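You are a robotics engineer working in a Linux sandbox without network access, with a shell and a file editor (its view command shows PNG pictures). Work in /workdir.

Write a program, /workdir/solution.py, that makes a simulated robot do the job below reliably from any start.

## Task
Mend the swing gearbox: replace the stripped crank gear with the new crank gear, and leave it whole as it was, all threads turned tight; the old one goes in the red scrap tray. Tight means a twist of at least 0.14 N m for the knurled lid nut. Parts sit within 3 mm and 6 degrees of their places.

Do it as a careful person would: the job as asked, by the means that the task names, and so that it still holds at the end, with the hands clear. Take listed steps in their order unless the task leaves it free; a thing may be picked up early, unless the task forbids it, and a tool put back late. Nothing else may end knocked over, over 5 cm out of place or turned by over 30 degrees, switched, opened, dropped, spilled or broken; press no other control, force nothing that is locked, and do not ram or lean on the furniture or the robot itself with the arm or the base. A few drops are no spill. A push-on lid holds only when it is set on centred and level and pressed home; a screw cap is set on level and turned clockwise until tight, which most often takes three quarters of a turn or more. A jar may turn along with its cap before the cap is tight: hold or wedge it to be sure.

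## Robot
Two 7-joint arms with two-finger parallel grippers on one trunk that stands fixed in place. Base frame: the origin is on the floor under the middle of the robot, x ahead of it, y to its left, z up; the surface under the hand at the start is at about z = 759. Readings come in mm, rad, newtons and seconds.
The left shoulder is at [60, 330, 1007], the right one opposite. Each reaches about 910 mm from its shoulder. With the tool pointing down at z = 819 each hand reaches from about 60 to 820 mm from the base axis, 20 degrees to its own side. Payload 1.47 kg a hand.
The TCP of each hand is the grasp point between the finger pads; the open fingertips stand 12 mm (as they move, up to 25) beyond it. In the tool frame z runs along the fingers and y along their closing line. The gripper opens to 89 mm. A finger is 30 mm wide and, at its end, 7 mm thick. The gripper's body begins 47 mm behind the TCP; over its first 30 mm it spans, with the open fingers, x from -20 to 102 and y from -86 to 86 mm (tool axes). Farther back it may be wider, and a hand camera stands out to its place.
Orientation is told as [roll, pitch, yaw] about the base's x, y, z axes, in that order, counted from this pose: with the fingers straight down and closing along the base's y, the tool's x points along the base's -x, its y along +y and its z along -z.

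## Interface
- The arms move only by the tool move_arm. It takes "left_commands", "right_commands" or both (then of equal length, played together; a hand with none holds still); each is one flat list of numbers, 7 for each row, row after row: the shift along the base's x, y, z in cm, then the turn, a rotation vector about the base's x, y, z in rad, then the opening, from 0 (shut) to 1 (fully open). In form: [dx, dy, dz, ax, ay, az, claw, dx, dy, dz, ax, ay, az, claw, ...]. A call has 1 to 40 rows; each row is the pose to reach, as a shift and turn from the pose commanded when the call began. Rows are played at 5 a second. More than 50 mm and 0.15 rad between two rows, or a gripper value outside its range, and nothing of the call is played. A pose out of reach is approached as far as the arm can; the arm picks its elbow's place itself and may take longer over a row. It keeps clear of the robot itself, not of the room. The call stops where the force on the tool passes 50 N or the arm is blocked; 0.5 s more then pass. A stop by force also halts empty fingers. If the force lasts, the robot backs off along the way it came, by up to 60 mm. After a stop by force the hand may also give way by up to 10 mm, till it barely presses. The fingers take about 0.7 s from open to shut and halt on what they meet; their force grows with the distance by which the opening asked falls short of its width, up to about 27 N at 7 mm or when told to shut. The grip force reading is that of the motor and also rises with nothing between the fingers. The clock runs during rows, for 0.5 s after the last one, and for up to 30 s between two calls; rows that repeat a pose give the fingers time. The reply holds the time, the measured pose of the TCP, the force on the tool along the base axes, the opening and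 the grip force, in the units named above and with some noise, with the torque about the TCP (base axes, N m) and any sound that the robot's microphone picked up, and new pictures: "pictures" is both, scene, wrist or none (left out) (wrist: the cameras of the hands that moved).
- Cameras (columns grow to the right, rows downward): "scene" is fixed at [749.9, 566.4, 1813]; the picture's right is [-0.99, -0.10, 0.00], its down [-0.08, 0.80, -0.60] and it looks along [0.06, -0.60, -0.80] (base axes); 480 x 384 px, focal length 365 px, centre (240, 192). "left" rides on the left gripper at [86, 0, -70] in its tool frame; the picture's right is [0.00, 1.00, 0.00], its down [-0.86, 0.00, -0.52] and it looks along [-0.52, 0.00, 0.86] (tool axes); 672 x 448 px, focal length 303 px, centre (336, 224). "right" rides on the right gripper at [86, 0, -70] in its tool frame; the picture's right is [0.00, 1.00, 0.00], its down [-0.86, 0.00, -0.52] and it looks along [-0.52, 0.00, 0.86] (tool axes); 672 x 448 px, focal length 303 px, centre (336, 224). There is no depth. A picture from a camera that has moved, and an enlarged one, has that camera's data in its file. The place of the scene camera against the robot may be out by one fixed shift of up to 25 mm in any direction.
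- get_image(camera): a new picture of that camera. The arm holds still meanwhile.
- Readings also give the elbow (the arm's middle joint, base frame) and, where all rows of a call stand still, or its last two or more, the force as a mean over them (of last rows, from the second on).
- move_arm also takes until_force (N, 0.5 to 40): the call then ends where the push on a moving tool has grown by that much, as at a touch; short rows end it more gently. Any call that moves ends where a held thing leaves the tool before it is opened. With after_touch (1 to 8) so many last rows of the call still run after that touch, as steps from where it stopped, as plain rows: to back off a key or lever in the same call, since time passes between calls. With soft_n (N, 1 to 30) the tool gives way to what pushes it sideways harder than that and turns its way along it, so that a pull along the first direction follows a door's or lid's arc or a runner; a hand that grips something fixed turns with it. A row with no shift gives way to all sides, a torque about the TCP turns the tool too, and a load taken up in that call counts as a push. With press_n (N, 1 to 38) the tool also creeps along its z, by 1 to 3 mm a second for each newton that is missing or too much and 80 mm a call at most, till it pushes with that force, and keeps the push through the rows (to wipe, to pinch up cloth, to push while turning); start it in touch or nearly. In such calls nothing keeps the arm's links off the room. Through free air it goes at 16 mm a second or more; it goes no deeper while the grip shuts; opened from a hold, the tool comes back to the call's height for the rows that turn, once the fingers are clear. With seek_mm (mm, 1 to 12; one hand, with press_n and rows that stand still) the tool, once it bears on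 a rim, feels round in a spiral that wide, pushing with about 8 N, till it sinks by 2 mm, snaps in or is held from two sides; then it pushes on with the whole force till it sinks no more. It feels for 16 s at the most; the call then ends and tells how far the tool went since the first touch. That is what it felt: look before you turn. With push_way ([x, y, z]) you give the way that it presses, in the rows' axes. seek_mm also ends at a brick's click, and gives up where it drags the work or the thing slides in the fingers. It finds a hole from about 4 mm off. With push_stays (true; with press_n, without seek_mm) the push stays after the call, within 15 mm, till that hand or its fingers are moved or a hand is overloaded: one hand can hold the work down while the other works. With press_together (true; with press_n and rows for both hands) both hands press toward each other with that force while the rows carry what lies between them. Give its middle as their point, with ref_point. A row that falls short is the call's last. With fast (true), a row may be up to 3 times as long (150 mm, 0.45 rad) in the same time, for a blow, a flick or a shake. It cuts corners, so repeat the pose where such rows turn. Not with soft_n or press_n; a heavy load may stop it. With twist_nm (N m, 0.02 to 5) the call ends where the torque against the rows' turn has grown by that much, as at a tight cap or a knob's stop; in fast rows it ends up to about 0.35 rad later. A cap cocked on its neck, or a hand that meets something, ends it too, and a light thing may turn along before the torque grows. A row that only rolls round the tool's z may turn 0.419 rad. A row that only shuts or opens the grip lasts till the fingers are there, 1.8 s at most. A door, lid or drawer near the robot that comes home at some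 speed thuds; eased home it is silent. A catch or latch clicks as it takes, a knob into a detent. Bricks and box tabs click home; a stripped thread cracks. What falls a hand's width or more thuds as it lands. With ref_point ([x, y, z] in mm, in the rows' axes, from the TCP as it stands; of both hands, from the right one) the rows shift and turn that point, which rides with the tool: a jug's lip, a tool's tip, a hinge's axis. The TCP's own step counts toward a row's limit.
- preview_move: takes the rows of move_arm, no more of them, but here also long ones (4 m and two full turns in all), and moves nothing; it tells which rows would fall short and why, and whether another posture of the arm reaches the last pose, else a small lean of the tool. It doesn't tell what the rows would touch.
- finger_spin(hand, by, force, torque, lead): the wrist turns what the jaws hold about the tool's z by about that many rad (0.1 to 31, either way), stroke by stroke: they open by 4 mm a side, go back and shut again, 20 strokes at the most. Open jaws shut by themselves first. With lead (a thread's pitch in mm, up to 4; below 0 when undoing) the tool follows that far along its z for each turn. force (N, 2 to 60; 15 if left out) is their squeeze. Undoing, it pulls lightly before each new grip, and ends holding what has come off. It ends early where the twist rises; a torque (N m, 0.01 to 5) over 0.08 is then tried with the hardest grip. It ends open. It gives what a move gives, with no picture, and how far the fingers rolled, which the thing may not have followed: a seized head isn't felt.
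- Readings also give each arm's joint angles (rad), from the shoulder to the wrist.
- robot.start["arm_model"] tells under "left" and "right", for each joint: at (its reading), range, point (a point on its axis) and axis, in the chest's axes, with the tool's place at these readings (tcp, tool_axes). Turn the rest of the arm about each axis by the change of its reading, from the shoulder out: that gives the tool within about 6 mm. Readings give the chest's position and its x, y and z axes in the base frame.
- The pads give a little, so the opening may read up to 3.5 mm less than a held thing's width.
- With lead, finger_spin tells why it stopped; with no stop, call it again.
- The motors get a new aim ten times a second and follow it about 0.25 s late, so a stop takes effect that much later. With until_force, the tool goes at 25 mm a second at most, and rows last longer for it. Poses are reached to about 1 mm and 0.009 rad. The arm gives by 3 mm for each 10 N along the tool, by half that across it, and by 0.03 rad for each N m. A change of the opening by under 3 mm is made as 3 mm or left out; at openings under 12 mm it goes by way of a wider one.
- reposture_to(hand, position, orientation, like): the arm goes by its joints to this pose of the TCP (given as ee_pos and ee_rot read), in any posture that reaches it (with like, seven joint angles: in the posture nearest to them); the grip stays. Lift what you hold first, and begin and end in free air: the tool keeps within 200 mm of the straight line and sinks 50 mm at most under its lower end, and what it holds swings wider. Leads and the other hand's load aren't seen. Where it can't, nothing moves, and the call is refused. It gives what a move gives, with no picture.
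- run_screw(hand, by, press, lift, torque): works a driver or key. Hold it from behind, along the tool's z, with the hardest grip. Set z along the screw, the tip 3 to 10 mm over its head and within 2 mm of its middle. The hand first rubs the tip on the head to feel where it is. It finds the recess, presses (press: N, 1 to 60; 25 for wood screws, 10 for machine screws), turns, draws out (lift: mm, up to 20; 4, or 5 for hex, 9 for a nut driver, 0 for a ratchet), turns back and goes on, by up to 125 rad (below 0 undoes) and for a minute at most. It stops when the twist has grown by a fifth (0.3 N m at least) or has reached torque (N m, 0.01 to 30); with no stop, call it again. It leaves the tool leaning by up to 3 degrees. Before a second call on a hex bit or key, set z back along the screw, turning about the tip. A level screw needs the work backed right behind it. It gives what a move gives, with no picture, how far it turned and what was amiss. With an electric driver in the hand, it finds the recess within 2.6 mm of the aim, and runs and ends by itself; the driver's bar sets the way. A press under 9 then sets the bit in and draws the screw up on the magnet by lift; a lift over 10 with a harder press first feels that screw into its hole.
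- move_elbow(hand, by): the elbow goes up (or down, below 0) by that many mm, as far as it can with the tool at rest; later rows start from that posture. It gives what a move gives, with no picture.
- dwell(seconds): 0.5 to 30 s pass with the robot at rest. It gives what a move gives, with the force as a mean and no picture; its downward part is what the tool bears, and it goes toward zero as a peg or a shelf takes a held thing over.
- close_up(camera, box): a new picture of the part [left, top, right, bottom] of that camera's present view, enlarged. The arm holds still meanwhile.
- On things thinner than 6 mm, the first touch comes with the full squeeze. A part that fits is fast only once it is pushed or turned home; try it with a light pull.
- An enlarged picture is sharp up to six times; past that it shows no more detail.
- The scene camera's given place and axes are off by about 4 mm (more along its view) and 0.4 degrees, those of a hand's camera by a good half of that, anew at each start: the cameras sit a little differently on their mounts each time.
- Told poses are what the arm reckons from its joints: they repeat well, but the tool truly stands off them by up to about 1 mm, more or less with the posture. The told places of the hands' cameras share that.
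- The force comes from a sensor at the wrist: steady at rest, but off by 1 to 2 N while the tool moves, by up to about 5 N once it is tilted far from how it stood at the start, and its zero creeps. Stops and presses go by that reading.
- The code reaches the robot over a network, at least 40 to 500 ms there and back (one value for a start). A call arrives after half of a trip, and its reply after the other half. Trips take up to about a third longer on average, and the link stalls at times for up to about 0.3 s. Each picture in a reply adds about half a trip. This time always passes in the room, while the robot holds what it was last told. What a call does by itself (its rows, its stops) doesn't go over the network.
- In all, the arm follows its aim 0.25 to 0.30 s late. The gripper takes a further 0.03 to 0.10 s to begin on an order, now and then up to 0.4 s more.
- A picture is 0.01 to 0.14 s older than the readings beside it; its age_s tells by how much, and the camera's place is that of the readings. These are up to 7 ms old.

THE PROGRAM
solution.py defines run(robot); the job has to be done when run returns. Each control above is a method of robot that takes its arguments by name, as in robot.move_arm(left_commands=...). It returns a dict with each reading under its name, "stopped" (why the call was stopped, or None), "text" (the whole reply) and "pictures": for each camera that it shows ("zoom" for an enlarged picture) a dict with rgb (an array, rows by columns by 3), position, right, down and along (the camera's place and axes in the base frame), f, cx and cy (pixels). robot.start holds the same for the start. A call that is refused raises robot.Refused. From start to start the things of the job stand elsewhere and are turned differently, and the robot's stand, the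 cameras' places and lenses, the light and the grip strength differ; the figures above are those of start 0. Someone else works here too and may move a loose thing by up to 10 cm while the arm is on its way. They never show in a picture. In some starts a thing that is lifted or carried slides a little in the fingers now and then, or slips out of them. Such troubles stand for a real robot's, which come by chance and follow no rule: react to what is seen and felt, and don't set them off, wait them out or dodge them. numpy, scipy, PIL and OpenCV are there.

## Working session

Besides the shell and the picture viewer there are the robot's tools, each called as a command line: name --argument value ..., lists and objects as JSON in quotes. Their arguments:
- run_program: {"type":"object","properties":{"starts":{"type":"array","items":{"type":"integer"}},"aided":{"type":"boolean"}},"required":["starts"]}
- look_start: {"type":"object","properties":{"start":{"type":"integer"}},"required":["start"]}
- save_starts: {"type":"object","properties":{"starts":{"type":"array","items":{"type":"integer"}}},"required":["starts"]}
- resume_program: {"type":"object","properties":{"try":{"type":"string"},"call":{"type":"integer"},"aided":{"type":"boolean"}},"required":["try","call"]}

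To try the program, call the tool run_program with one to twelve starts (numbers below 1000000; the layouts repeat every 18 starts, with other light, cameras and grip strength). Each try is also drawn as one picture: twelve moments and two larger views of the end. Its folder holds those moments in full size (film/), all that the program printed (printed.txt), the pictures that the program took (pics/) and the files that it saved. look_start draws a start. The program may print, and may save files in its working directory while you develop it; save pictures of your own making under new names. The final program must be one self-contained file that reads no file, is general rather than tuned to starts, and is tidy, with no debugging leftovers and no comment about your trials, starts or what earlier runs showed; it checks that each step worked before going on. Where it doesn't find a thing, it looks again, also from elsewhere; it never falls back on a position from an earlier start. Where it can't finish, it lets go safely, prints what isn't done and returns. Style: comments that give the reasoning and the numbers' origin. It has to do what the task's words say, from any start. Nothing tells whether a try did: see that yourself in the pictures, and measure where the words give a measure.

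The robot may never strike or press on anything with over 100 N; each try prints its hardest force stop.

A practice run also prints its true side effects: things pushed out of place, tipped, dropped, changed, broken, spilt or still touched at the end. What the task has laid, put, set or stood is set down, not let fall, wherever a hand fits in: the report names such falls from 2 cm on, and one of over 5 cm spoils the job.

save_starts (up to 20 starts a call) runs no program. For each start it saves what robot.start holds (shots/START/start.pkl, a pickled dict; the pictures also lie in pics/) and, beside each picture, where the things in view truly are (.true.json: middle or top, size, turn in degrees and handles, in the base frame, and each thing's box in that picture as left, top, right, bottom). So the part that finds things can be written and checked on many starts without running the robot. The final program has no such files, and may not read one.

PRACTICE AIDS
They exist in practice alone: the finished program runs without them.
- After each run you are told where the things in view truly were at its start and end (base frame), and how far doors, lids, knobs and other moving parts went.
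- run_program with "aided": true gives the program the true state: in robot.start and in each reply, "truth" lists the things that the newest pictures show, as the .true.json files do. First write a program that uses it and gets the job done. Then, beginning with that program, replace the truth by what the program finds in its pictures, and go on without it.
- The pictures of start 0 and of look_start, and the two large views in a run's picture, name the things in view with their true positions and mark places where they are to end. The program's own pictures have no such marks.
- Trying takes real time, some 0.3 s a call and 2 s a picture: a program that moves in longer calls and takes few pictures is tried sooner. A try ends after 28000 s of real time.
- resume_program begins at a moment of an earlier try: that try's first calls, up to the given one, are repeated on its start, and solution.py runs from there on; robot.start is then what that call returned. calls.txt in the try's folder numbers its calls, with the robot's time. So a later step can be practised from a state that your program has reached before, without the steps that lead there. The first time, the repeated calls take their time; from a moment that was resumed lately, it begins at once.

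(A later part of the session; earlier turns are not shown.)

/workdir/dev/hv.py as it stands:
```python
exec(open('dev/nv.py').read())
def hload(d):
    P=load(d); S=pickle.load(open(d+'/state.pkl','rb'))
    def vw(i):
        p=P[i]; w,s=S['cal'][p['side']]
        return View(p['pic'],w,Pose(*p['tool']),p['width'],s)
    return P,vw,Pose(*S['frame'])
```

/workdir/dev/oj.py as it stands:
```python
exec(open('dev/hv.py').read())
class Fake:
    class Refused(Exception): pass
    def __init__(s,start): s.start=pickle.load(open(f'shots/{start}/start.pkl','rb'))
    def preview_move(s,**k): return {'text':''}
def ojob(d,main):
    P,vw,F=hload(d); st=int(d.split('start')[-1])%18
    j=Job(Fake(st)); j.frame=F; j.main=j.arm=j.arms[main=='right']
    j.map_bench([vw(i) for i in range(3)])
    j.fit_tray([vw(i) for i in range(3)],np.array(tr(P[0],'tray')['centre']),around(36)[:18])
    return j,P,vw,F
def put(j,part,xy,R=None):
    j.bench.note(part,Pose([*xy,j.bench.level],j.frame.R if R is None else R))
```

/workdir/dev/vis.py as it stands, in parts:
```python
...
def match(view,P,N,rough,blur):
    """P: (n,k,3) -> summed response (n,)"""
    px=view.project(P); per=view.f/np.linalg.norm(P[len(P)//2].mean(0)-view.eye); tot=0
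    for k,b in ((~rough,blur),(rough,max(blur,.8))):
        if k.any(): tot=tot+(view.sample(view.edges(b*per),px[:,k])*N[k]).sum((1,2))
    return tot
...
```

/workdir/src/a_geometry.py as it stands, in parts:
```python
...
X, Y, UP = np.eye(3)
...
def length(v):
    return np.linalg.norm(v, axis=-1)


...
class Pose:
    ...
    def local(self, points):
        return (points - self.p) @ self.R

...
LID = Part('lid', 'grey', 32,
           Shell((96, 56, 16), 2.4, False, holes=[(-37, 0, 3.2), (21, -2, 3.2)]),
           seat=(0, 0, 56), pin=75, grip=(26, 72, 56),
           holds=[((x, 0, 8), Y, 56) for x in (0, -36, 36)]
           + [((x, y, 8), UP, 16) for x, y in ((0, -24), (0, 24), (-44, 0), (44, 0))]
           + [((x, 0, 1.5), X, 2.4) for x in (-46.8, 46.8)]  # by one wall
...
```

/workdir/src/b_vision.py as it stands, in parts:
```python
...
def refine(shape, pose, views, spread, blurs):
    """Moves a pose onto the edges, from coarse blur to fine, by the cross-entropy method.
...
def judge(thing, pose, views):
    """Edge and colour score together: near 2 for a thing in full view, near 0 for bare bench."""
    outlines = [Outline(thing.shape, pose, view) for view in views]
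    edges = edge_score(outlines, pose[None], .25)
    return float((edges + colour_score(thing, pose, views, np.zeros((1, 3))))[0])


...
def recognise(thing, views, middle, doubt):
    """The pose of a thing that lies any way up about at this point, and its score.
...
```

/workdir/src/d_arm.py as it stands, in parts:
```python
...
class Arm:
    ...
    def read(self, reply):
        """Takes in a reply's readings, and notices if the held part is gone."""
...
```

View /tmp/m.png

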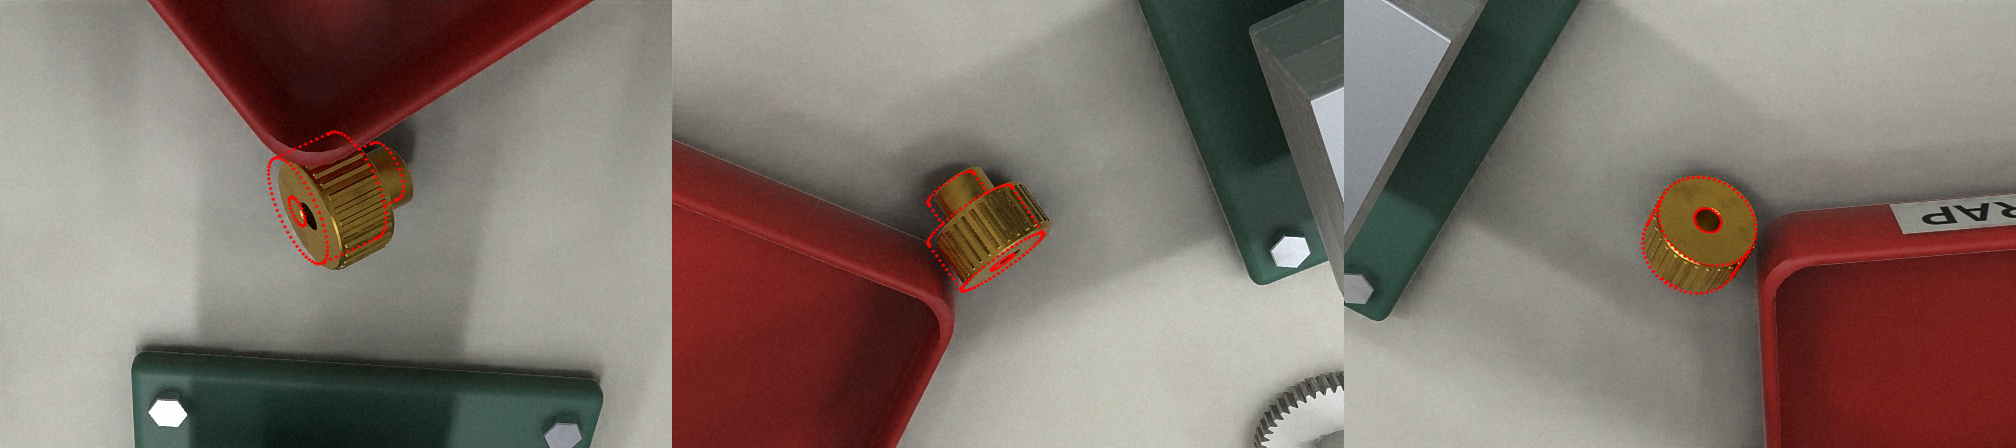

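```bash
cd /workdir && cat > /tmp/g.py <<'E'
exec(open('dev/oj.py').read())
import re
K={p.name:k for k,p in PARTS.items()}
rows=[]
for d in sorted(glob.glob('runs/03[5-9]_*')):
    if not os.path.exists(d+'/log.txt'): continue
    pics=[];cases=[];seen=set()
    for l in open(d+'/log.txt'):
        m=re.search(r'pic (\d+)',l)
        if m: pics.append(int(m[1]))
        m=re.match(r' *recognise (.*?) \[(.*?)\] (\S+) <\[(.*?)\] (.*?)> ERR \[(.*)\]',l)
        if m:
            key=(m[1],tuple((np.array(m[4].split(),float)/15).round()))
            if key not in seen and (m[1]!='new crank gear' or cases): seen.add(key); cases.append((m[1],pics[-3:],np.array(m[2].split(),float),float(m[3])))
    if not cases: continue
    P,vw,F=hload(d)
    for n,ii,mid,s in cases[:6]:
        part=PARTS[K[n]]; V=[vw(i) for i in ii]; o=[tr(P[i],K[n]) for i in ii]; o=[x for x in o if x]
        p,s=recognise(part,V,mid,lambda p:2.*(part is LID and length(F.local(p(part.shape.middle))-48*UP)<9))
        e=length(p(part.shape.middle)-o[0]['centre']) if o else 999
        f=sorted(judge(part,refine(part.shape,p,[v],[1.5]*3+[0]*3,(.6,.3)),[v]) for v in V)
        rows.append((K[n],e,s,np.mean(f),np.mean(f[1:])))
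for ok in (1,0):
    R=[r for r in rows if (r[1]<6)==ok]; R.sort(key=lambda r:r[3]*(1 if ok else -1))
    print('true' if ok else 'false',len(R))
    for r in R[:9]: print('  ',r[0],np.round(r[1:],2))
E
timeout 570 python /tmp/g.py
```

```text
true 40
   new [1.71 0.64 0.73 0.81]
   nut [2.64 0.78 1.16 1.29]
   knob [2.53 0.84 1.32 1.37]
   wheel [1.53 1.26 1.34 1.36]
   nut [0.97 1.33 1.36 1.44]
   old [1.06 1.23 1.37 1.44]
   new [2.13 1.22 1.42 1.61]
   old [1.94 1.29 1.45 1.52]
   nut [1.85 1.37 1.47 1.5 ]
false 12
   knob [8.1  1.07 1.17 1.32]
   lid [14.87  1.06  1.08  1.15]
   lid [222.65   0.8    0.88   1.27]
   knob [102.57   0.43   0.73   0.92]
   lid [222.03   0.69   0.68   0.86]
   knob [309.05   0.6    0.68   0.75]
   lid [263.27   0.59   0.61   0.7 ]
   nut [815.66   0.42   0.53   0.63]
   knob [121.46   0.39   0.4    0.51]
```

```bash
cd /workdir && ls && wc -l src/*.py && cat b.sh && cat dev/ed.py && cat src/a_geometry.py
```

```text
b.sh
dev
ev.sh
lg.sh
pics
runs
shots
solution.py
src
start0
v
  394 src/a_geometry.py
  275 src/b_vision.py
  140 src/c_bench.py
  180 src/d_arm.py
  672 src/e_job.py
 1661 total
#!/bin/bash
cd /workdir
cat src/[a-e]_*.py "$@" > solution.py && python -c "import ast;ast.parse(open('/workdir/solution.py').read())" && python -m pyflakes solution.py 2>/dev/null; wc -l solution.py
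def sub(f,old,new):
    s=open(f).read(); assert s.count(old)==1,(f,old,s.count(old)); open(f,'w').write(s.replace(old,new))
def between(f,a,b,new):
    s=open(f).read(); assert s.count(a)==1,(a,s.count(a)); i=s.index(a); k=s.index(b,i); open(f,'w').write(s[:i]+new+s[k:])
A,B,C,D,J=['src/'+n for n in 'a_geometry.py b_vision.py c_bench.py d_arm.py e_job.py'.split()]
"""Mend the swing gearbox: replace its stripped crank gear.

The order is that of the leaflet on the bench: knob, nut, lid, worm wheel and stripped gear come
off, the stripped gear goes into the red tray, then new gear, wheel, lid, nut and knob go on.

One arm does the work. Its hand camera finds each part by fitting the part's outline to the edges
and colours in the pictures. A part is looked at again on the way to every grip, watched while it
is carried and checked once it is fitted. One that was moved or has fallen is searched for, stood
upright within reach (by either arm) and then taken as usual.

Lengths are in mm, angles in rad, forces in N.
"""
import collections
import functools
import re

import cv2
import numpy as np
from scipy import ndimage
from scipy.spatial.transform import Rotation


class Setback(Exception):
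    """A step did not work, but can be tried again after a new look."""


class Stuck(Exception):
    """The job cannot go on."""


# ---------------------------------------------------------------------------------------------
# Geometry
# ---------------------------------------------------------------------------------------------

PI = np.pi
X, Y, UP = np.eye(3)
DOWN = np.diag([-1., 1., -1.])  # the tool's axes at zero roll, pitch and yaw


def length(v):
    return np.linalg.norm(v, axis=-1)


def unit(v):
    return v / np.maximum(length(v), 1e-9)[..., None]


def wrap(angle):
    return (angle + PI) % (2 * PI) - PI


def turn(axis, angle=1.):
    """Matrices of turns by angle about axis; without an angle, axis is a rotation vector."""
    vectors = np.asarray(axis, float) * np.asarray(angle, float)[..., None]
    return Rotation.from_rotvec(vectors.reshape(-1, 3)).as_matrix().reshape(vectors.shape + (3,))


def swing(a, b):
    """Rotation vector of the shortest turn from direction a to direction b."""
    return unit(np.cross(a, b)) * np.arccos(np.clip((a * b).sum(-1), -1, 1))[..., None]


def grid(*axes):
    return np.stack(np.meshgrid(*axes, indexing='ij'), -1).reshape(-1, len(axes))


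def around(count):
    return np.arange(count) * 2 * PI / count


def peaks(points, scores, apart, count):
    """Indices of the best scoring points that lie at least this far apart."""
    scores, found = np.array(scores, float), []
    while len(found) < count and np.isfinite(scores).any():
        found.append(np.argmax(scores))
        scores[length(points - points[found[-1]]) < apart] = -np.inf
    return found


def upper_hull(values):
    """Indices of the corners of a string drawn taut over evenly spaced values."""
    corners = [0]
    while corners[-1] < len(values) - 1:
        rises = np.array(values[corners[-1] + 1:]) - values[corners[-1]]
        slopes = rises / np.arange(1, len(rises) + 1)
        corners.append(corners[-1] + 1 + np.flatnonzero(slopes > slopes.max() - .01)[-1])
    return corners


class Pose:
    """A place p and axes R (as columns), or an array of such poses."""

    def __init__(self, p, R=np.eye(3)):
        p = np.asarray(p, float)
        shape = np.broadcast_shapes(p.shape[:-1], R.shape[:-2])
        self.p, self.R = np.broadcast_to(p, shape + (3,)), np.broadcast_to(R, shape + (3, 3))

    def __call__(self, points):
        """Carries a point, or a list of points, from this frame to the outer one."""
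        points = np.asarray(points, float)
        if points.ndim == 1:
            return self.p + self.R @ points
        return self.p[..., None, :] + points @ self.R.swapaxes(-1, -2)

    def local(self, points):
        return (points - self.p) @ self.R

    def __mul__(self, other):
        return Pose(self.p + (self.R @ other.p[..., None])[..., 0], self.R @ other.R)

    def __add__(self, shift):
        return Pose(self.p + shift, self.R)

    def __getitem__(self, index):
        return Pose(self.p[index], self.R[index])

    def inverse(self):
        R = self.R.swapaxes(-1, -2)
        return Pose(-(R @ self.p[..., None])[..., 0], R)

    def about(self, point, R):
        """This pose given the axes R, while its own point stays where it is."""
        return Pose(self(point) - R @ point, R)

    @property
    def axis(self):
        return self.R[..., 2]

    @property
    def tilt(self):
        return np.arccos(np.clip(self.R[..., 2, 2], -1, 1))

    @property
    def upright(self):
        return self.tilt < .001

    @property
    def heading(self):
        return np.arctan2(self.R[..., 1, 0], self.R[..., 0, 0])


def circle(radius, z, step, centre=(0, 0)):
    """Points along a level circle, and its direction at each."""
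    angles = around(max(10, int(2 * PI * radius / step)))
    x, y = np.cos(angles), np.sin(angles)
    points = np.stack([centre[0] + radius * x, centre[1] + radius * y, z + 0 * x], 1)
    return points, np.stack([-y, x, 0 * x], 1)


def line(a, b, step):
    """Points along a line, and its direction at each."""
    a, b = np.array(a, float), np.array(b, float)
    count = max(1, int(length(b - a) / step))
    share = (np.arange(count)[:, None] + .5) / count
    return a + share * (b - a), np.tile(unit(b - a), (count, 1))


def skin(low, high, step):
    """Points all over the faces of a block, its corners among them."""
    points = grid(*(np.linspace(a, b, int(np.ceil((b - a) / step)) + 1)
                    for a, b in zip(low, high)))
    return points[((points == low) | (points == high)).any(1)]


class Round:
    """A turned part: its profile (radius, height) from the foot up, the rims that show as edges
    from any side, and the radii at which it has teeth."""

    step = 1.2
    grain = 2.6  # pitch of a search for it: its outline still catches an edge half that far off

    def __init__(self, profile, rims, teeth=()):
        self.profile = np.array([(0, 0), *profile, (0, profile[-1][1])], float)
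        self.rims, self.teeth = rims, teeth
        self.radius, self.height = self.profile.max(0)
        self.middle = UP * self.height / 2
        rings = [a + share * (b - a) for a, b in zip(self.profile, self.profile[1:])
                 for share in np.arange(0, 1, 2.5 / length(b - a))]
        self.points = np.vstack([circle(r, z, 2.5)[0] for r, z in rings])
        # Turned over about its widest part, it looks much the same from above.
        waist = self.profile[self.profile[:, 0] > self.radius - 1, 1].mean()
        self.twins = [Pose(UP * 2 * waist, turn(Y, PI))]

    def covers(self, points):
        radii, heights = self.profile.T
        limit = np.interp(points[..., 2], heights + 1e-4 * np.arange(len(heights)), radii)
        return length(points[..., :2]) < limit - .15

    blocks = covers

    def curves(self, eye):
        """The rims and the silhouette as seen from eye: points, directions, toothed or not."""
        found = [(*circle(r, z, self.step * (1 if r > 4 else .6)), r) for r, z in self.rims]
        distance, bearing = max(length(eye[:2]), 1e-6), np.arctan2(eye[1], eye[0])
        below = PI
        for (r0, z0), (r1, z1) in zip(self.profile, self.profile[1:]):
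            # This band of the surface faces the eye within `half` to each side of its bearing.
            offset = r0 * (z1 - z0) + (r1 - r0) * (eye[2] - z0)
            half = np.arccos(np.clip(offset / max(distance * (z1 - z0), 1e-6), -1, 1))
            if 0 < half < PI:
                for angle in (bearing - half, bearing + half):
                    out = turn(UP, angle) @ X
                    found.append((*line(r0 * out + z0 * UP, r1 * out + z1 * UP, self.step), r0))
            if r0 > 0 and (r0, z0) not in self.rims:
                points, ways = circle(r0, z0, self.step)
                aside = np.arccos(np.clip(points[:, :2] @ eye[:2] / r0 / distance, -1, 1))
                brink = (aside < half) != (aside < below)
                found.append((points[brink], ways[brink], r0))
            below = half
        return [(points, ways, r in self.teeth) for points, ways, r in found]


class Shell:
    """A thin-walled box, open at its top (a tray) or at its foot (a lid)."""

    step = 3.
    grain = 7.

    def __init__(self, size, wall, open_top, holes=()):
        self.size, self.wall, self.open_top, self.holes = np.array(size, float), wall, open_top, holes
        self.radius, self.height = length(self.size[:2]) / 2, size[2]
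        self.middle = UP * self.height / 2
        half = self.size / 2
        points = np.vstack([skin(self.middle - half + inset, self.middle + half - inset, 3)
                            for inset in (0, wall - .01)])
        self.points = points[~self.hollow(points)]
        # Turned over or end for end, only its holes tell the difference.
        self.twins = [Pose([0, 0, 0]).about(self.middle, turn(axis, PI)) for axis in (X, Y, UP)]

    def hollow(self, points):
        depth = points[..., 2] if self.open_top else self.height - points[..., 2]
        within = (np.abs(points[..., :2]) < self.size[:2] / 2 - self.wall).all(-1)
        return within & (depth > self.wall)

    def covers(self, points):
        return (np.abs(points - self.middle) < self.size / 2 - .15).all(-1)

    def blocks(self, points):
        return self.covers(points) & ~self.hollow(points)

    def curves(self, eye):
        """Its twelve edges, and its holes, sampled densely to give them weight."""
        corners = np.array([[1, 1, 0], [-1, 1, 0], [-1, -1, 0], [1, -1, 0]]) * self.size / 2
        rise = self.height * UP
        found = [line(a, b, self.step) for p, q in zip(corners, np.roll(corners, 1, 0))
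                 for a, b in ((p, q), (p + rise, q + rise), (p, p + rise))]
        face = self.height - (self.wall + .4 if eye[2] < self.height else 0)
        found += [circle(r, face, .7, (x, y)) for x, y, r in self.holes]
        return [(points, ways, False) for points, ways in found]


# ---------------------------------------------------------------------------------------------
# The things of the job
#
# Sizes and places within the gearbox were measured on it with the hand camera. The gearbox frame
# has its origin on the bench under the middle of the lid, x from the nut toward the motor, z up.
# A part's own frame has its origin in the middle of its foot.
# ---------------------------------------------------------------------------------------------

class Thing:
    """Something to find. Its colour names an entry of COLOURS, its bulk is a rough radius."""

    def __init__(self, name, colour, bulk, shape):
        self.name, self.colour, self.bulk, self.shape = name, colour, bulk, shape


class Part(Thing):
    """A part of the gearbox.

    seat: where its foot sits in the gearbox. pin: the height of its foot where it meets its pin.
    grip: for the plain grip from above, the TCP's height over the foot, the opening that fits
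    into the gearbox beforehand, and the width held.
    holds: where else the pads can bear: a point, the closing line and the width.
    """

    def __init__(self, name, colour, bulk, shape, seat, pin, grip, holds):
        super().__init__(name, colour, bulk, shape)
        self.seat, self.pin, self.holds = np.array(seat, float), pin, holds
        self.grip_height, self.opening, self.width = grip


def crank_gear(name, colour, radius):
    shape = Round([(radius, 0), (radius, 5.8), (6.8, 5.8), (6.8, 26)],
                  [(radius, 0), (radius, 5.8), (6.8, 5.8), (6.8, 26), (2.9, 26), (2.9, 0)],
                  teeth=[radius])
    return Part(name, colour, 15, shape, seat=(-6, -2, 40), pin=61, grip=(38, 28, 13),
                holds=[((0, 0, 19), Y, 13), ((0, 0, 2.9), Y, 40.5), ((0, 0, 13), UP, 26)])


KNOB = Part('knob', 'black', 10,
            Round([(7, 0), (7, 12), (11, 15), (11, 25.4), (9.9, 27), (3, 28)], [(7, 0), (2.7, 0)]),
            seat=(21, -2, 74), pin=87, grip=(35, 40, 22),
            holds=[((0, 0, 20.5), Y, 22), ((0, 0, 4), Y, 14), ((0, 0, 14), UP, 28)])
NUT = Part('lid nut', 'brass', 10,
           Round([(6, 0), (6, 7.5), (11, 7.5), (10.75, 20)],
                 [(6, 0), (11, 7.5), (10.75, 20), (2.95, 20), (2.95, 0)]),
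           seat=(-37, 0, 72), pin=81, grip=(32, 36, 21.3),
           holds=[((0, 0, 13.8), Y, 21.3), ((0, 0, 10), UP, 20)])
LID = Part('lid', 'grey', 32,
           Shell((96, 56, 16), 2.4, False, holes=[(-37, 0, 3.2), (21, -2, 3.2)]),
           seat=(0, 0, 56), pin=75, grip=(26, 72, 56),
           holds=[((x, 0, 8), Y, 56) for x in (0, -36, 36)]
           + [((x, y, 8), UP, 16) for x, y in ((0, -24), (0, 24), (-44, 0), (44, 0))]
           + [((x, 0, 1.5), X, 2.4) for x in (-46.8, 46.8)]  # by one wall
           + [((x, y, 1.5), Y, 2.4) for x in (0, -27, 27) for y in (-26.8, 26.8)])
WHEEL = Part('worm wheel', 'blue', 13,
             Round([(7, 0), (7, 8), (16.5, 8), (16.5, 13.6), (6.7, 13.6), (6.7, 26)],
                   [(7, 0), (16.5, 8), (16.5, 13.6), (6.7, 13.6), (6.7, 26), (2.9, 26), (2.9, 0)],
                   teeth=[7, 16.5]),
             seat=(21, -2, 40), pin=87, grip=(42.5, 28, 13),
             holds=[((0, 0, 21), Y, 13), ((0, 0, 10.8), Y, 34), ((0, 0, 13), UP, 26)])
OLD_GEAR = crank_gear('stripped crank gear', 'brown', 19.9)
NEW_GEAR = crank_gear('new crank gear', 'white', 19.5)
TRAY = Thing('scrap tray', 'red', 55, Shell((110, 90, 25), 4, True))
TRAY_FLOOR = 4

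# What stays of the gearbox, as blocks (x from, x to, y from, y to, top); later ones win.
HOUSING = [(-62, 130, -40, 63, 8),  # base plate
           *((x, x + 9, y, y + 9, 12) for x in (-58, 117) for y in (-36, 50)),  # its bolts
           (-48, 48, -28, 28, 56), (-45, 45, -25, 25, 40),  # walls and floor of the box
           (8, 45, 13, 22, 55),  # worm
           (48, 62, -2, 36, 68), (62, 130, -22, 56, 95), (130, 150, 12, 22, 56)]  # motor
PINS = [(-37, 0, 81), (-6, -2, 61), (21, -2, 87)]  # stud, crank pin and long shaft, 5 mm thick

# Mean and spread of each colour as (log brightness, log red/green, log blue/green). They are
# taken relative to the bench top, which cancels a camera's gain and colour cast.
COLOURS = [('bench', (-.05, 0, 0), (.25, .012, .018)),
           ('black', (-1.2, -.02, .05), (.35, .05, .06)),
           ('brass', (-.35, .17, -.6), (.45, .07, .18)),
           ('grey', (-.3, -.033, .085), (.45, .02, .025)),
           ('grey', (-.65, -.005, .02), (.18, .02, .03)),  # an upright face, lit by the bench
           ('blue', (-.7, -.32, .5), (.45, .13, .15)),
           ('brown', (-.7, .24, -.34), (.35, .05, .08)),
           ('white', (0, -.017, .04), (.22, .012, .015)),
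           ('green', (-.8, -.24, -.02), (.4, .07, .04)),
           ('red', (-.75, .75, .04), (.45, .2, .09))]


# ---------------------------------------------------------------------------------------------
# The hand, in the tool frame
# ---------------------------------------------------------------------------------------------

OPEN = 88.7


def fingertip(opening):
    """How far the fingertips stand beyond the TCP; they move on arcs (measured by touch)."""
    return np.interp(opening, [0, 12, 30, 40, 56, 66, 89], [24.3, 25.3, 25.1, 24.1, 22, 19.8, 12.3])


def finger_blocks(opening):
    """Opposite corners of the blocks of the finger on the +y side, as the hand camera sees it."""
    inner, tip = opening / 2, fingertip(opening)
    return np.array([[[-14, inner, tip - 50], [14, inner + 9, tip]],
                     [[-10, inner, tip - 50], [10, inner + 12.5, tip - 18]],
                     [[-15, inner, tip - 58], [15, inner + 20, tip - 39]],
                     [[-15, inner, -60], [15, inner + 42, tip - 52]]])


@functools.lru_cache(None)
def hand_points(opening):
    """Points all over the fingers, the gripper's body, the camera and the wrist."""
    finger = [skin(*block, step) for block, step in zip(finger_blocks(opening), (5, 10, 15, 20))]
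    body = [skin((-20, -50, -77), (20, 50, -47), 20), skin((20, -25, -100), (102, 25, -47), 20),
            skin((-48, -55, -290), (48, 55, -77), 40)]
    return np.vstack(finger + [points * [1, -1, 1] for points in finger] + body)


class OpenJaws:
    """The edges of the fully open fingers that their camera sees."""

    radius, height, middle = 55, 0, np.zeros(3)
    edges = [((13, 53.65, 11.2), (13, 53.65, -3.8), 1), ((13, 53, 12.16), (13, 48.6, 12.16), .4),
             ((9, 44.4, 9.48), (-10, 44.4, 9.48), 2), ((-13.93, 44.4, 8), (-13.93, 44.4, -22), 2),
             ((10, 56.96, -7), (10, 56.96, -26), 2)]

    def blocks(self, points):
        return np.zeros(points.shape[:-1], bool)

    def curves(self, eye):
        return [(points * side, ways * side, False) for side in ([1, 1, 1], [1, -1, 1])
                for points, ways in (line(*edge) for edge in self.edges)]


def hand_axes(yaw, lean=np.zeros(3)):
    """The tool's axes when it is turned by yaw and then leant by a level rotation vector."""
    return turn(lean) @ turn(UP, yaw) @ DOWN


def yaw_and_lean(tool):
    lean = swing(-UP, tool.axis)
    return Pose(tool.p, turn(-lean) @ tool.R @ DOWN).heading, lean
```

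```bash
cd /workdir && cat src/b_vision.py
```

```text
# ---------------------------------------------------------------------------------------------
# Seeing
# ---------------------------------------------------------------------------------------------

def bench_colour(rgb):
    """The log colour of the bench top: the commonest hue among a wide picture's bright pixels."""
    logs = np.log(cv2.blur(rgb, (5, 5))[::4, ::4].reshape(-1, 3) + 6.)
    logs = logs[logs.mean(1) >= np.percentile(logs.mean(1), 60)]
    hues = logs[:, [0, 2]] - logs[:, 1:2]
    near = np.ones(len(hues), bool)
    for radius in (.08, .04, .03, .02):
        nearer = np.abs(hues - np.median(hues[near], 0)).max(1) < radius
        near = nearer if nearer.any() else near
    return np.median(logs[near], 0)


class View:
    """A picture with its camera. A hand's picture also knows where the fingers are in it."""

    def __init__(self, picture, white, tool=None, opening=None, shift=np.zeros(3)):
        self.rgb, self.white, self.tool, self.opening = picture['rgb'], white, tool, opening
        self.eye = np.array(picture['position'], float) + (0 if tool is None else tool.R @ shift)
        self.axes = np.array([picture['right'], picture['down'], picture['along']], float)
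        self.focal, self.centre = picture['f'], np.array([picture['cx'], picture['cy']]) - .5
        self.edge_maps = {}

    def project(self, points):
        seen = (points - self.eye) @ self.axes.T
        return self.centre + self.focal * seen[..., :2] / np.maximum(seen[..., 2:], 1)

    def scale(self, point):
        """Pixels to a millimetre at this point."""
        return self.focal / length(point - self.eye)

    def sample(self, image, points):
        """Values of an image where these points show; zero outside of it."""
        pixels = self.project(points).astype(np.float32).reshape(-1, 1, 2)
        chunks = np.array_split(pixels, len(pixels) // 32000 + 1)  # remap's limit is 2 ** 15
        values = [cv2.remap(image, chunk.reshape(1, -1, 2), None, cv2.INTER_LINEAR)[0]
                  for chunk in chunks]
        return np.concatenate(values).reshape(points.shape[:-1] + image.shape[2:])

    def sees(self, points, margin):
        """Which points are in the picture, and by this margin clear of the fingers."""
        pixels = self.project(points)
        seen = (pixels > 2).all(-1) & (pixels < np.array(self.rgb.shape[1::-1]) - 3).all(-1)
        if self.tool is not None:
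            local = self.tool.local(points)
            # Each point is tested against the finger on its own side, mirrored to +y.
            mirror = np.where([False, True, False] & (local < 0), -1, 1)
            eye = self.tool.local(self.eye) * mirror
            rays = local * mirror - eye + 1e-6
            for low, high in finger_blocks(self.opening):
                a, b = (low - margin - eye) / rays, (high + margin - eye) / rays
                seen &= np.minimum(a, b).max(-1) > np.minimum(np.maximum(a, b).min(-1), 1)
        return seen

    def edges(self, blur):
        """The direction of the edges (as a vector at twice its angle) at a blur in pixels.

        Contrast is divided out down to the grain of the picture, so that the faint outline of the
        white gear on the pale bench counts as much as that of the black knob."""
        level = max(0, round(2 * np.log2(blur)))
        if level not in self.edge_maps:
            blur = 2 ** (level / 2)
            opponents = np.float32([[.33, 1.4, -.8], [.34, -1.4, -.8], [.33, 0, 1.6]])
            logs = cv2.GaussianBlur(np.log(self.rgb + np.float32(12)) @ opponents, (0, 0), blur)
            dx, dy = (cv2.Sobel(logs, -1, *order) * (blur / 8) for order in ((1, 0), (0, 1)))
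            xx, yy, xy = (dx * dx).sum(2), (dy * dy).sum(2), (dx * dy).sum(2)
            energy = (xx + yy + cv2.GaussianBlur(xx + yy, (0, 0), 2.5 * blur)) / 2 + .015 ** 2
            self.edge_maps[level] = np.dstack([xx - yy, 2 * xy]) / energy[..., None]
        return self.edge_maps[level]

    def colours(self):
        """For each of COLOURS, the chance at each pixel that it is that colour."""
        smooth = cv2.GaussianBlur(np.float32(self.rgb), (0, 0), max(1, self.focal / 500))
        logs = np.log(smooth + 6) - np.float32(self.white)
        tones = np.dstack([logs.mean(2), logs[..., 0] - logs[..., 1], logs[..., 2] - logs[..., 1]])
        likeness = collections.Counter()
        for name, mean, spread in COLOURS:
            distance = (((tones - np.float32(mean)) / np.float32(spread)) ** 2).sum(2)
            # Long tails allow for gloss and shade.
            likeness[name] += (1 + distance / 8) ** -5.5 / np.float32(np.prod(spread))
        total = sum(likeness.values()) + 8  # the constant stands for all other colours
        return {name: value / total for name, value in likeness.items()}


class Outline:
    """The edges of a shape that a view should show, if the shape stands about at this pose."""

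    def __init__(self, shape, pose, view):
        eye = pose.local(view.eye)
        curves = shape.curves(eye)
        points, ways = (np.vstack([curve[i] for curve in curves]) for i in (0, 1))
        toothed = np.concatenate([np.full(len(curve[0]), curve[2]) for curve in curves])
        steps = np.geomspace(.6, 2 * shape.radius + shape.height, 24)[:, None]
        seen = ~shape.blocks(points[:, None] + unit(eye - points)[:, None] * steps).any(1)
        seen &= view.sees(pose(points), .3)
        self.points, self.toothed, self.view = points[seen], toothed[seen], view
        along = view.project(pose(self.points + .1 * ways[seen])) - view.project(pose(self.points))
        angles = 2 * np.arctan2(along[:, 1], along[:, 0])
        self.normals = -np.stack([np.cos(angles), np.sin(angles)], 1)
        self.scale = view.scale(pose(shape.middle))

    def response(self, poses, blur):
        """For each pose, the summed strength of edges that run the right way (blur in mm)."""
        total = np.zeros(len(poses.p))
        # Teeth make a smooth edge only at a blur of about their own size.
        for which, width in ((~self.toothed, blur), (self.toothed, max(blur, .8))):
            if which.any():
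                edges = self.view.edges(width * self.scale)
                found = self.view.sample(edges, poses(self.points[which]))
                total += (found * self.normals[which]).sum((1, 2))
        return total


def edge_score(outlines, poses, blur):
    """About 1 where the whole outline lies on edges; a few points alone can't score that."""
    count = sum(len(outline.points) for outline in outlines)
    return sum(outline.response(poses, blur) for outline in outlines) / max(count, 40)


def colour_score(thing, pose, views, shifts):
    """How much more of the thing's colour lies within its silhouette than round it (-1 to 1)."""
    shape, total = thing.shape, 0
    size = np.hypot(shape.radius, shape.height / 2)
    across = np.linspace(-1.2 * size, 1.2 * size, 17)
    for view in views:
        sight = unit(pose.local(view.eye) - shape.middle)
        side = unit(np.cross(sight, [.6, .8, .01]))
        screen = shape.middle + grid(across, across) @ np.array([side, np.cross(sight, side)])
        within = shape.covers(screen[:, None] + np.linspace(-size, size, 21)[:, None] * sight).any(1)
        border = ndimage.binary_dilation(within.reshape(17, 17), np.ones((3, 3))).ravel() & ~within
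        seen = view.sees(pose(screen), 0)
        within, border = within & seen, border & seen
        weights = within / max(within.sum(), 5) - border / max(border.sum(), 5)
        if weights.any():
            points = (pose + shifts)(screen[weights != 0])
            total = total + view.sample(view.colours[thing.colour], points) @ weights[weights != 0]
    return total / len(views)


def refine(shape, pose, views, spread, blurs):
    """Moves a pose onto the edges, from coarse blur to fine, by the cross-entropy method.

    spread tells how far it is likely to be off: along the base's axes, then about its own."""
    spread = np.array(spread, float)
    free = spread > 0
    travel = (spread * np.repeat([1, .7 * shape.radius + 5], 3))[free]

    def moved(samples):
        change = np.zeros(samples.shape[:-1] + (6,))
        change[..., free] = samples * spread[free]
        return pose.about(shape.middle, pose.R @ turn(change[..., 3:])) + change[..., :3]

    random = np.random.default_rng(0)
    weights = np.log(21 / np.arange(1, 21))
    weights /= weights.sum()
    mean, scatter = np.zeros(free.sum()), 0
    for blur in blurs:
        outlines = [Outline(shape, moved(mean), view) for view in views]
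        scatter = scatter + np.diag(np.minimum(1.5 * blur / travel, 1) ** 2)
        for _ in range(5):
            samples = random.multivariate_normal(mean, scatter, 200)
            # Going one spread away from the guess has to gain about 1 % of a perfect score.
            merit = 60 * edge_score(outlines, moved(samples), blur) - (samples ** 2).sum(1) / 2
            best = samples[np.argsort(-merit)[:len(weights)]]
            scatter, mean = ((best - mean).T * weights) @ (best - mean), weights @ best
    return moved(mean)


def judge(thing, pose, views):
    """Edge and colour score together: near 2 for a thing in full view, near 0 for bare bench."""
    outlines = [Outline(thing.shape, pose, view) for view in views]
    edges = edge_score(outlines, pose[None], .25)
    return float((edges + colour_score(thing, pose, views, np.zeros((1, 3))))[0])


def fit(thing, views, guesses, reach, spread, keep=1):
    """Tries each guessed pose at all shifts within reach, and refines the best few that differ."""
    shape, grain = thing.shape, thing.shape.grain
    shifts = grain * grid(*(np.arange(-(far // grain), far // grain + 1) for far in reach))
    poses, scores = [], []
    for guess in guesses:
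        outlines = [Outline(shape, guess, view) for view in views]
        score = edge_score(outlines, guess + shifts, .65 * grain)
        score += colour_score(thing, guess, views, shifts)
        poses.append(guess + shifts[np.argmax(score)])
        scores.append(score.max())
    # Poses differ by their axis and, for a box, by the line of its long side.
    traits = [np.append(pose.axis, np.outer(pose.R[:, 0], pose.R[:, 0]) * isinstance(shape, Shell))
              for pose in poses]
    blurs = np.geomspace(.6 * grain, .2, 4)
    return [refine(shape, poses[i], views, spread, blurs)
            for i in peaks(np.array(traits), scores, .45, keep)]


def recognise(thing, views, middle, doubt):
    """The pose of a thing that lies any way up about at this point, and its score.

    doubt tells what to take off the score of a pose in which the thing could hardly lie."""
    shape, boxy = thing.shape, isinstance(thing.shape, Shell)
    count = 70 if boxy else 200  # directions spread evenly by the golden angle, 24 or 14 deg apart
    ups = turn(UP, 2.39996 * np.arange(count)) @ turn(Y, np.arccos(np.linspace(1, -1, count)))
    if boxy:  # its twins cover the other half of the directions, and of the turns about them
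        ups = (ups[:count // 2, None] @ turn(UP, around(24)[:12])).reshape(-1, 3, 3)
    guesses = [Pose(middle - up @ shape.middle, up) for up in ups]

    def merit(pose):
        return judge(thing, pose, views) - doubt(pose)

    reach, spread = [3.01 * shape.grain] * 3, [1.5 * shape.grain] * 3 + [.3, .3, .3 * boxy]
    best = max(fit(thing, views, guesses, reach, spread, keep=8), key=merit)
    twins = [fit(thing, views, [best * twin], reach, spread)[0] for twin in shape.twins]
    best = max([best] + twins, key=merit)
    return best, merit(best)


def blobs(thing, views, centre, reach, floor, count, bias=lambda points: 0):
    """Likely places of a thing's middle: spots of its colour and size on which the views agree.
    Such a spot scores 0.3 to 0.6, and bias adds what else is known about the places."""
    across = np.arange(-reach, reach + 1, thing.bulk / 4)
    heights = np.arange(8, 105, min(thing.bulk / 2, 8))  # it may lie on top of the gearbox
    points = grid(centre[0] + across, centre[1] + across, floor + heights)
    total = witnesses = 0
    for view in views:
        chance, size = view.colours[thing.colour], thing.bulk * view.scale(centre)
        spot, surround = (cv2.GaussianBlur(chance, (0, 0), k * size) for k in (.5, 1.6))
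        seen = view.sees(points, 3)
        total, witnesses = total + view.sample(spot - surround, points) * seen, witnesses + seen
    # One view alone is worth less and leaves the height open: then the lowest place is taken.
    scores = total / np.maximum(witnesses, 1.33) - .0005 * (points[:, 2] - floor) + bias(points)
    return [points[i] for i in peaks(points * [1, 1, .3], scores, 2 * thing.bulk, count)]


def find_gearbox(views, centre, reach, floors, pitch):
    """The rough pose of the whole gearbox from its pattern of colours, and a score up to 1."""
    along = np.arange(-50, 121, 24)
    pattern = [('green', 3, np.vstack([grid(along, [-33, 55], [8]), grid([-55], [-20, 10, 40], [8])])),
               ('bench', 1, np.vstack([grid(along, [-58, 81], [0]), grid([-80], [-20, 10, 40], [0])])),
               ('grey', 1, grid([-14, 0, 40], [-16, 16], [72])),
               ('brass', 1.5, grid([-37], [0], [84, 90])), ('black', 1, grid([21], [-2], [92, 100]))]
    chances = [{colour: cv2.GaussianBlur(view.colours[colour], (0, 0), pitch / 2 * view.scale(centre))
                for colour, _, _ in pattern} for view in views]
    across = np.arange(-reach, reach + 1, pitch)
    places = grid(centre[0] + across, centre[1] + across, floors)
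    # Only places with some green near them are worth the whole pattern.
    green = sum(view.sample(cv2.GaussianBlur(chance['green'], (0, 0), 40 * view.scale(centre)), places)
                for view, chance in zip(views, chances))
    places = places[np.argsort(-green)[:2500]]
    found = []
    for yaw in around(int(400 / pitch)):
        poses = Pose(places, turn(UP, yaw))
        score = sum(weight * view.sample(chance[colour], poses(points)).mean(1)
                    for view, chance in zip(views, chances) for colour, weight, points in pattern)
        found.append((poses[np.argmax(score)], score.max() / 7.5 / len(views)))
    return max(found, key=lambda pair: pair[1])


def camera_shift(pictures, tool):
    """How far a hand camera sits from its told place (tool frame), judged by the open fingers.

    The brightest value of each pixel over several pictures leaves the black fingers on a light
    ground. tool is the pose at the first picture."""
    view = View(dict(pictures[0], rgb=np.max([picture['rgb'] for picture in pictures], 0)), None)
    jaws, across = OpenJaws(), np.arange(-6, 6.1, .75)
    shifts = grid(across, across, np.arange(-16, 16.1, 1.6)) @ view.axes
    scores = edge_score([Outline(jaws, tool, view)], tool + shifts, 1)
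    fits = [refine(jaws, tool + shifts[i], [view], [2, 2, 2, 0, 0, 0], (.6, .35))
            for i in peaks(shifts, scores, 3, 3)]
    best = max(fits, key=lambda pose: edge_score([Outline(jaws, pose, view)], pose[None], .35)[0])
    return -tool.local(best.p)
```

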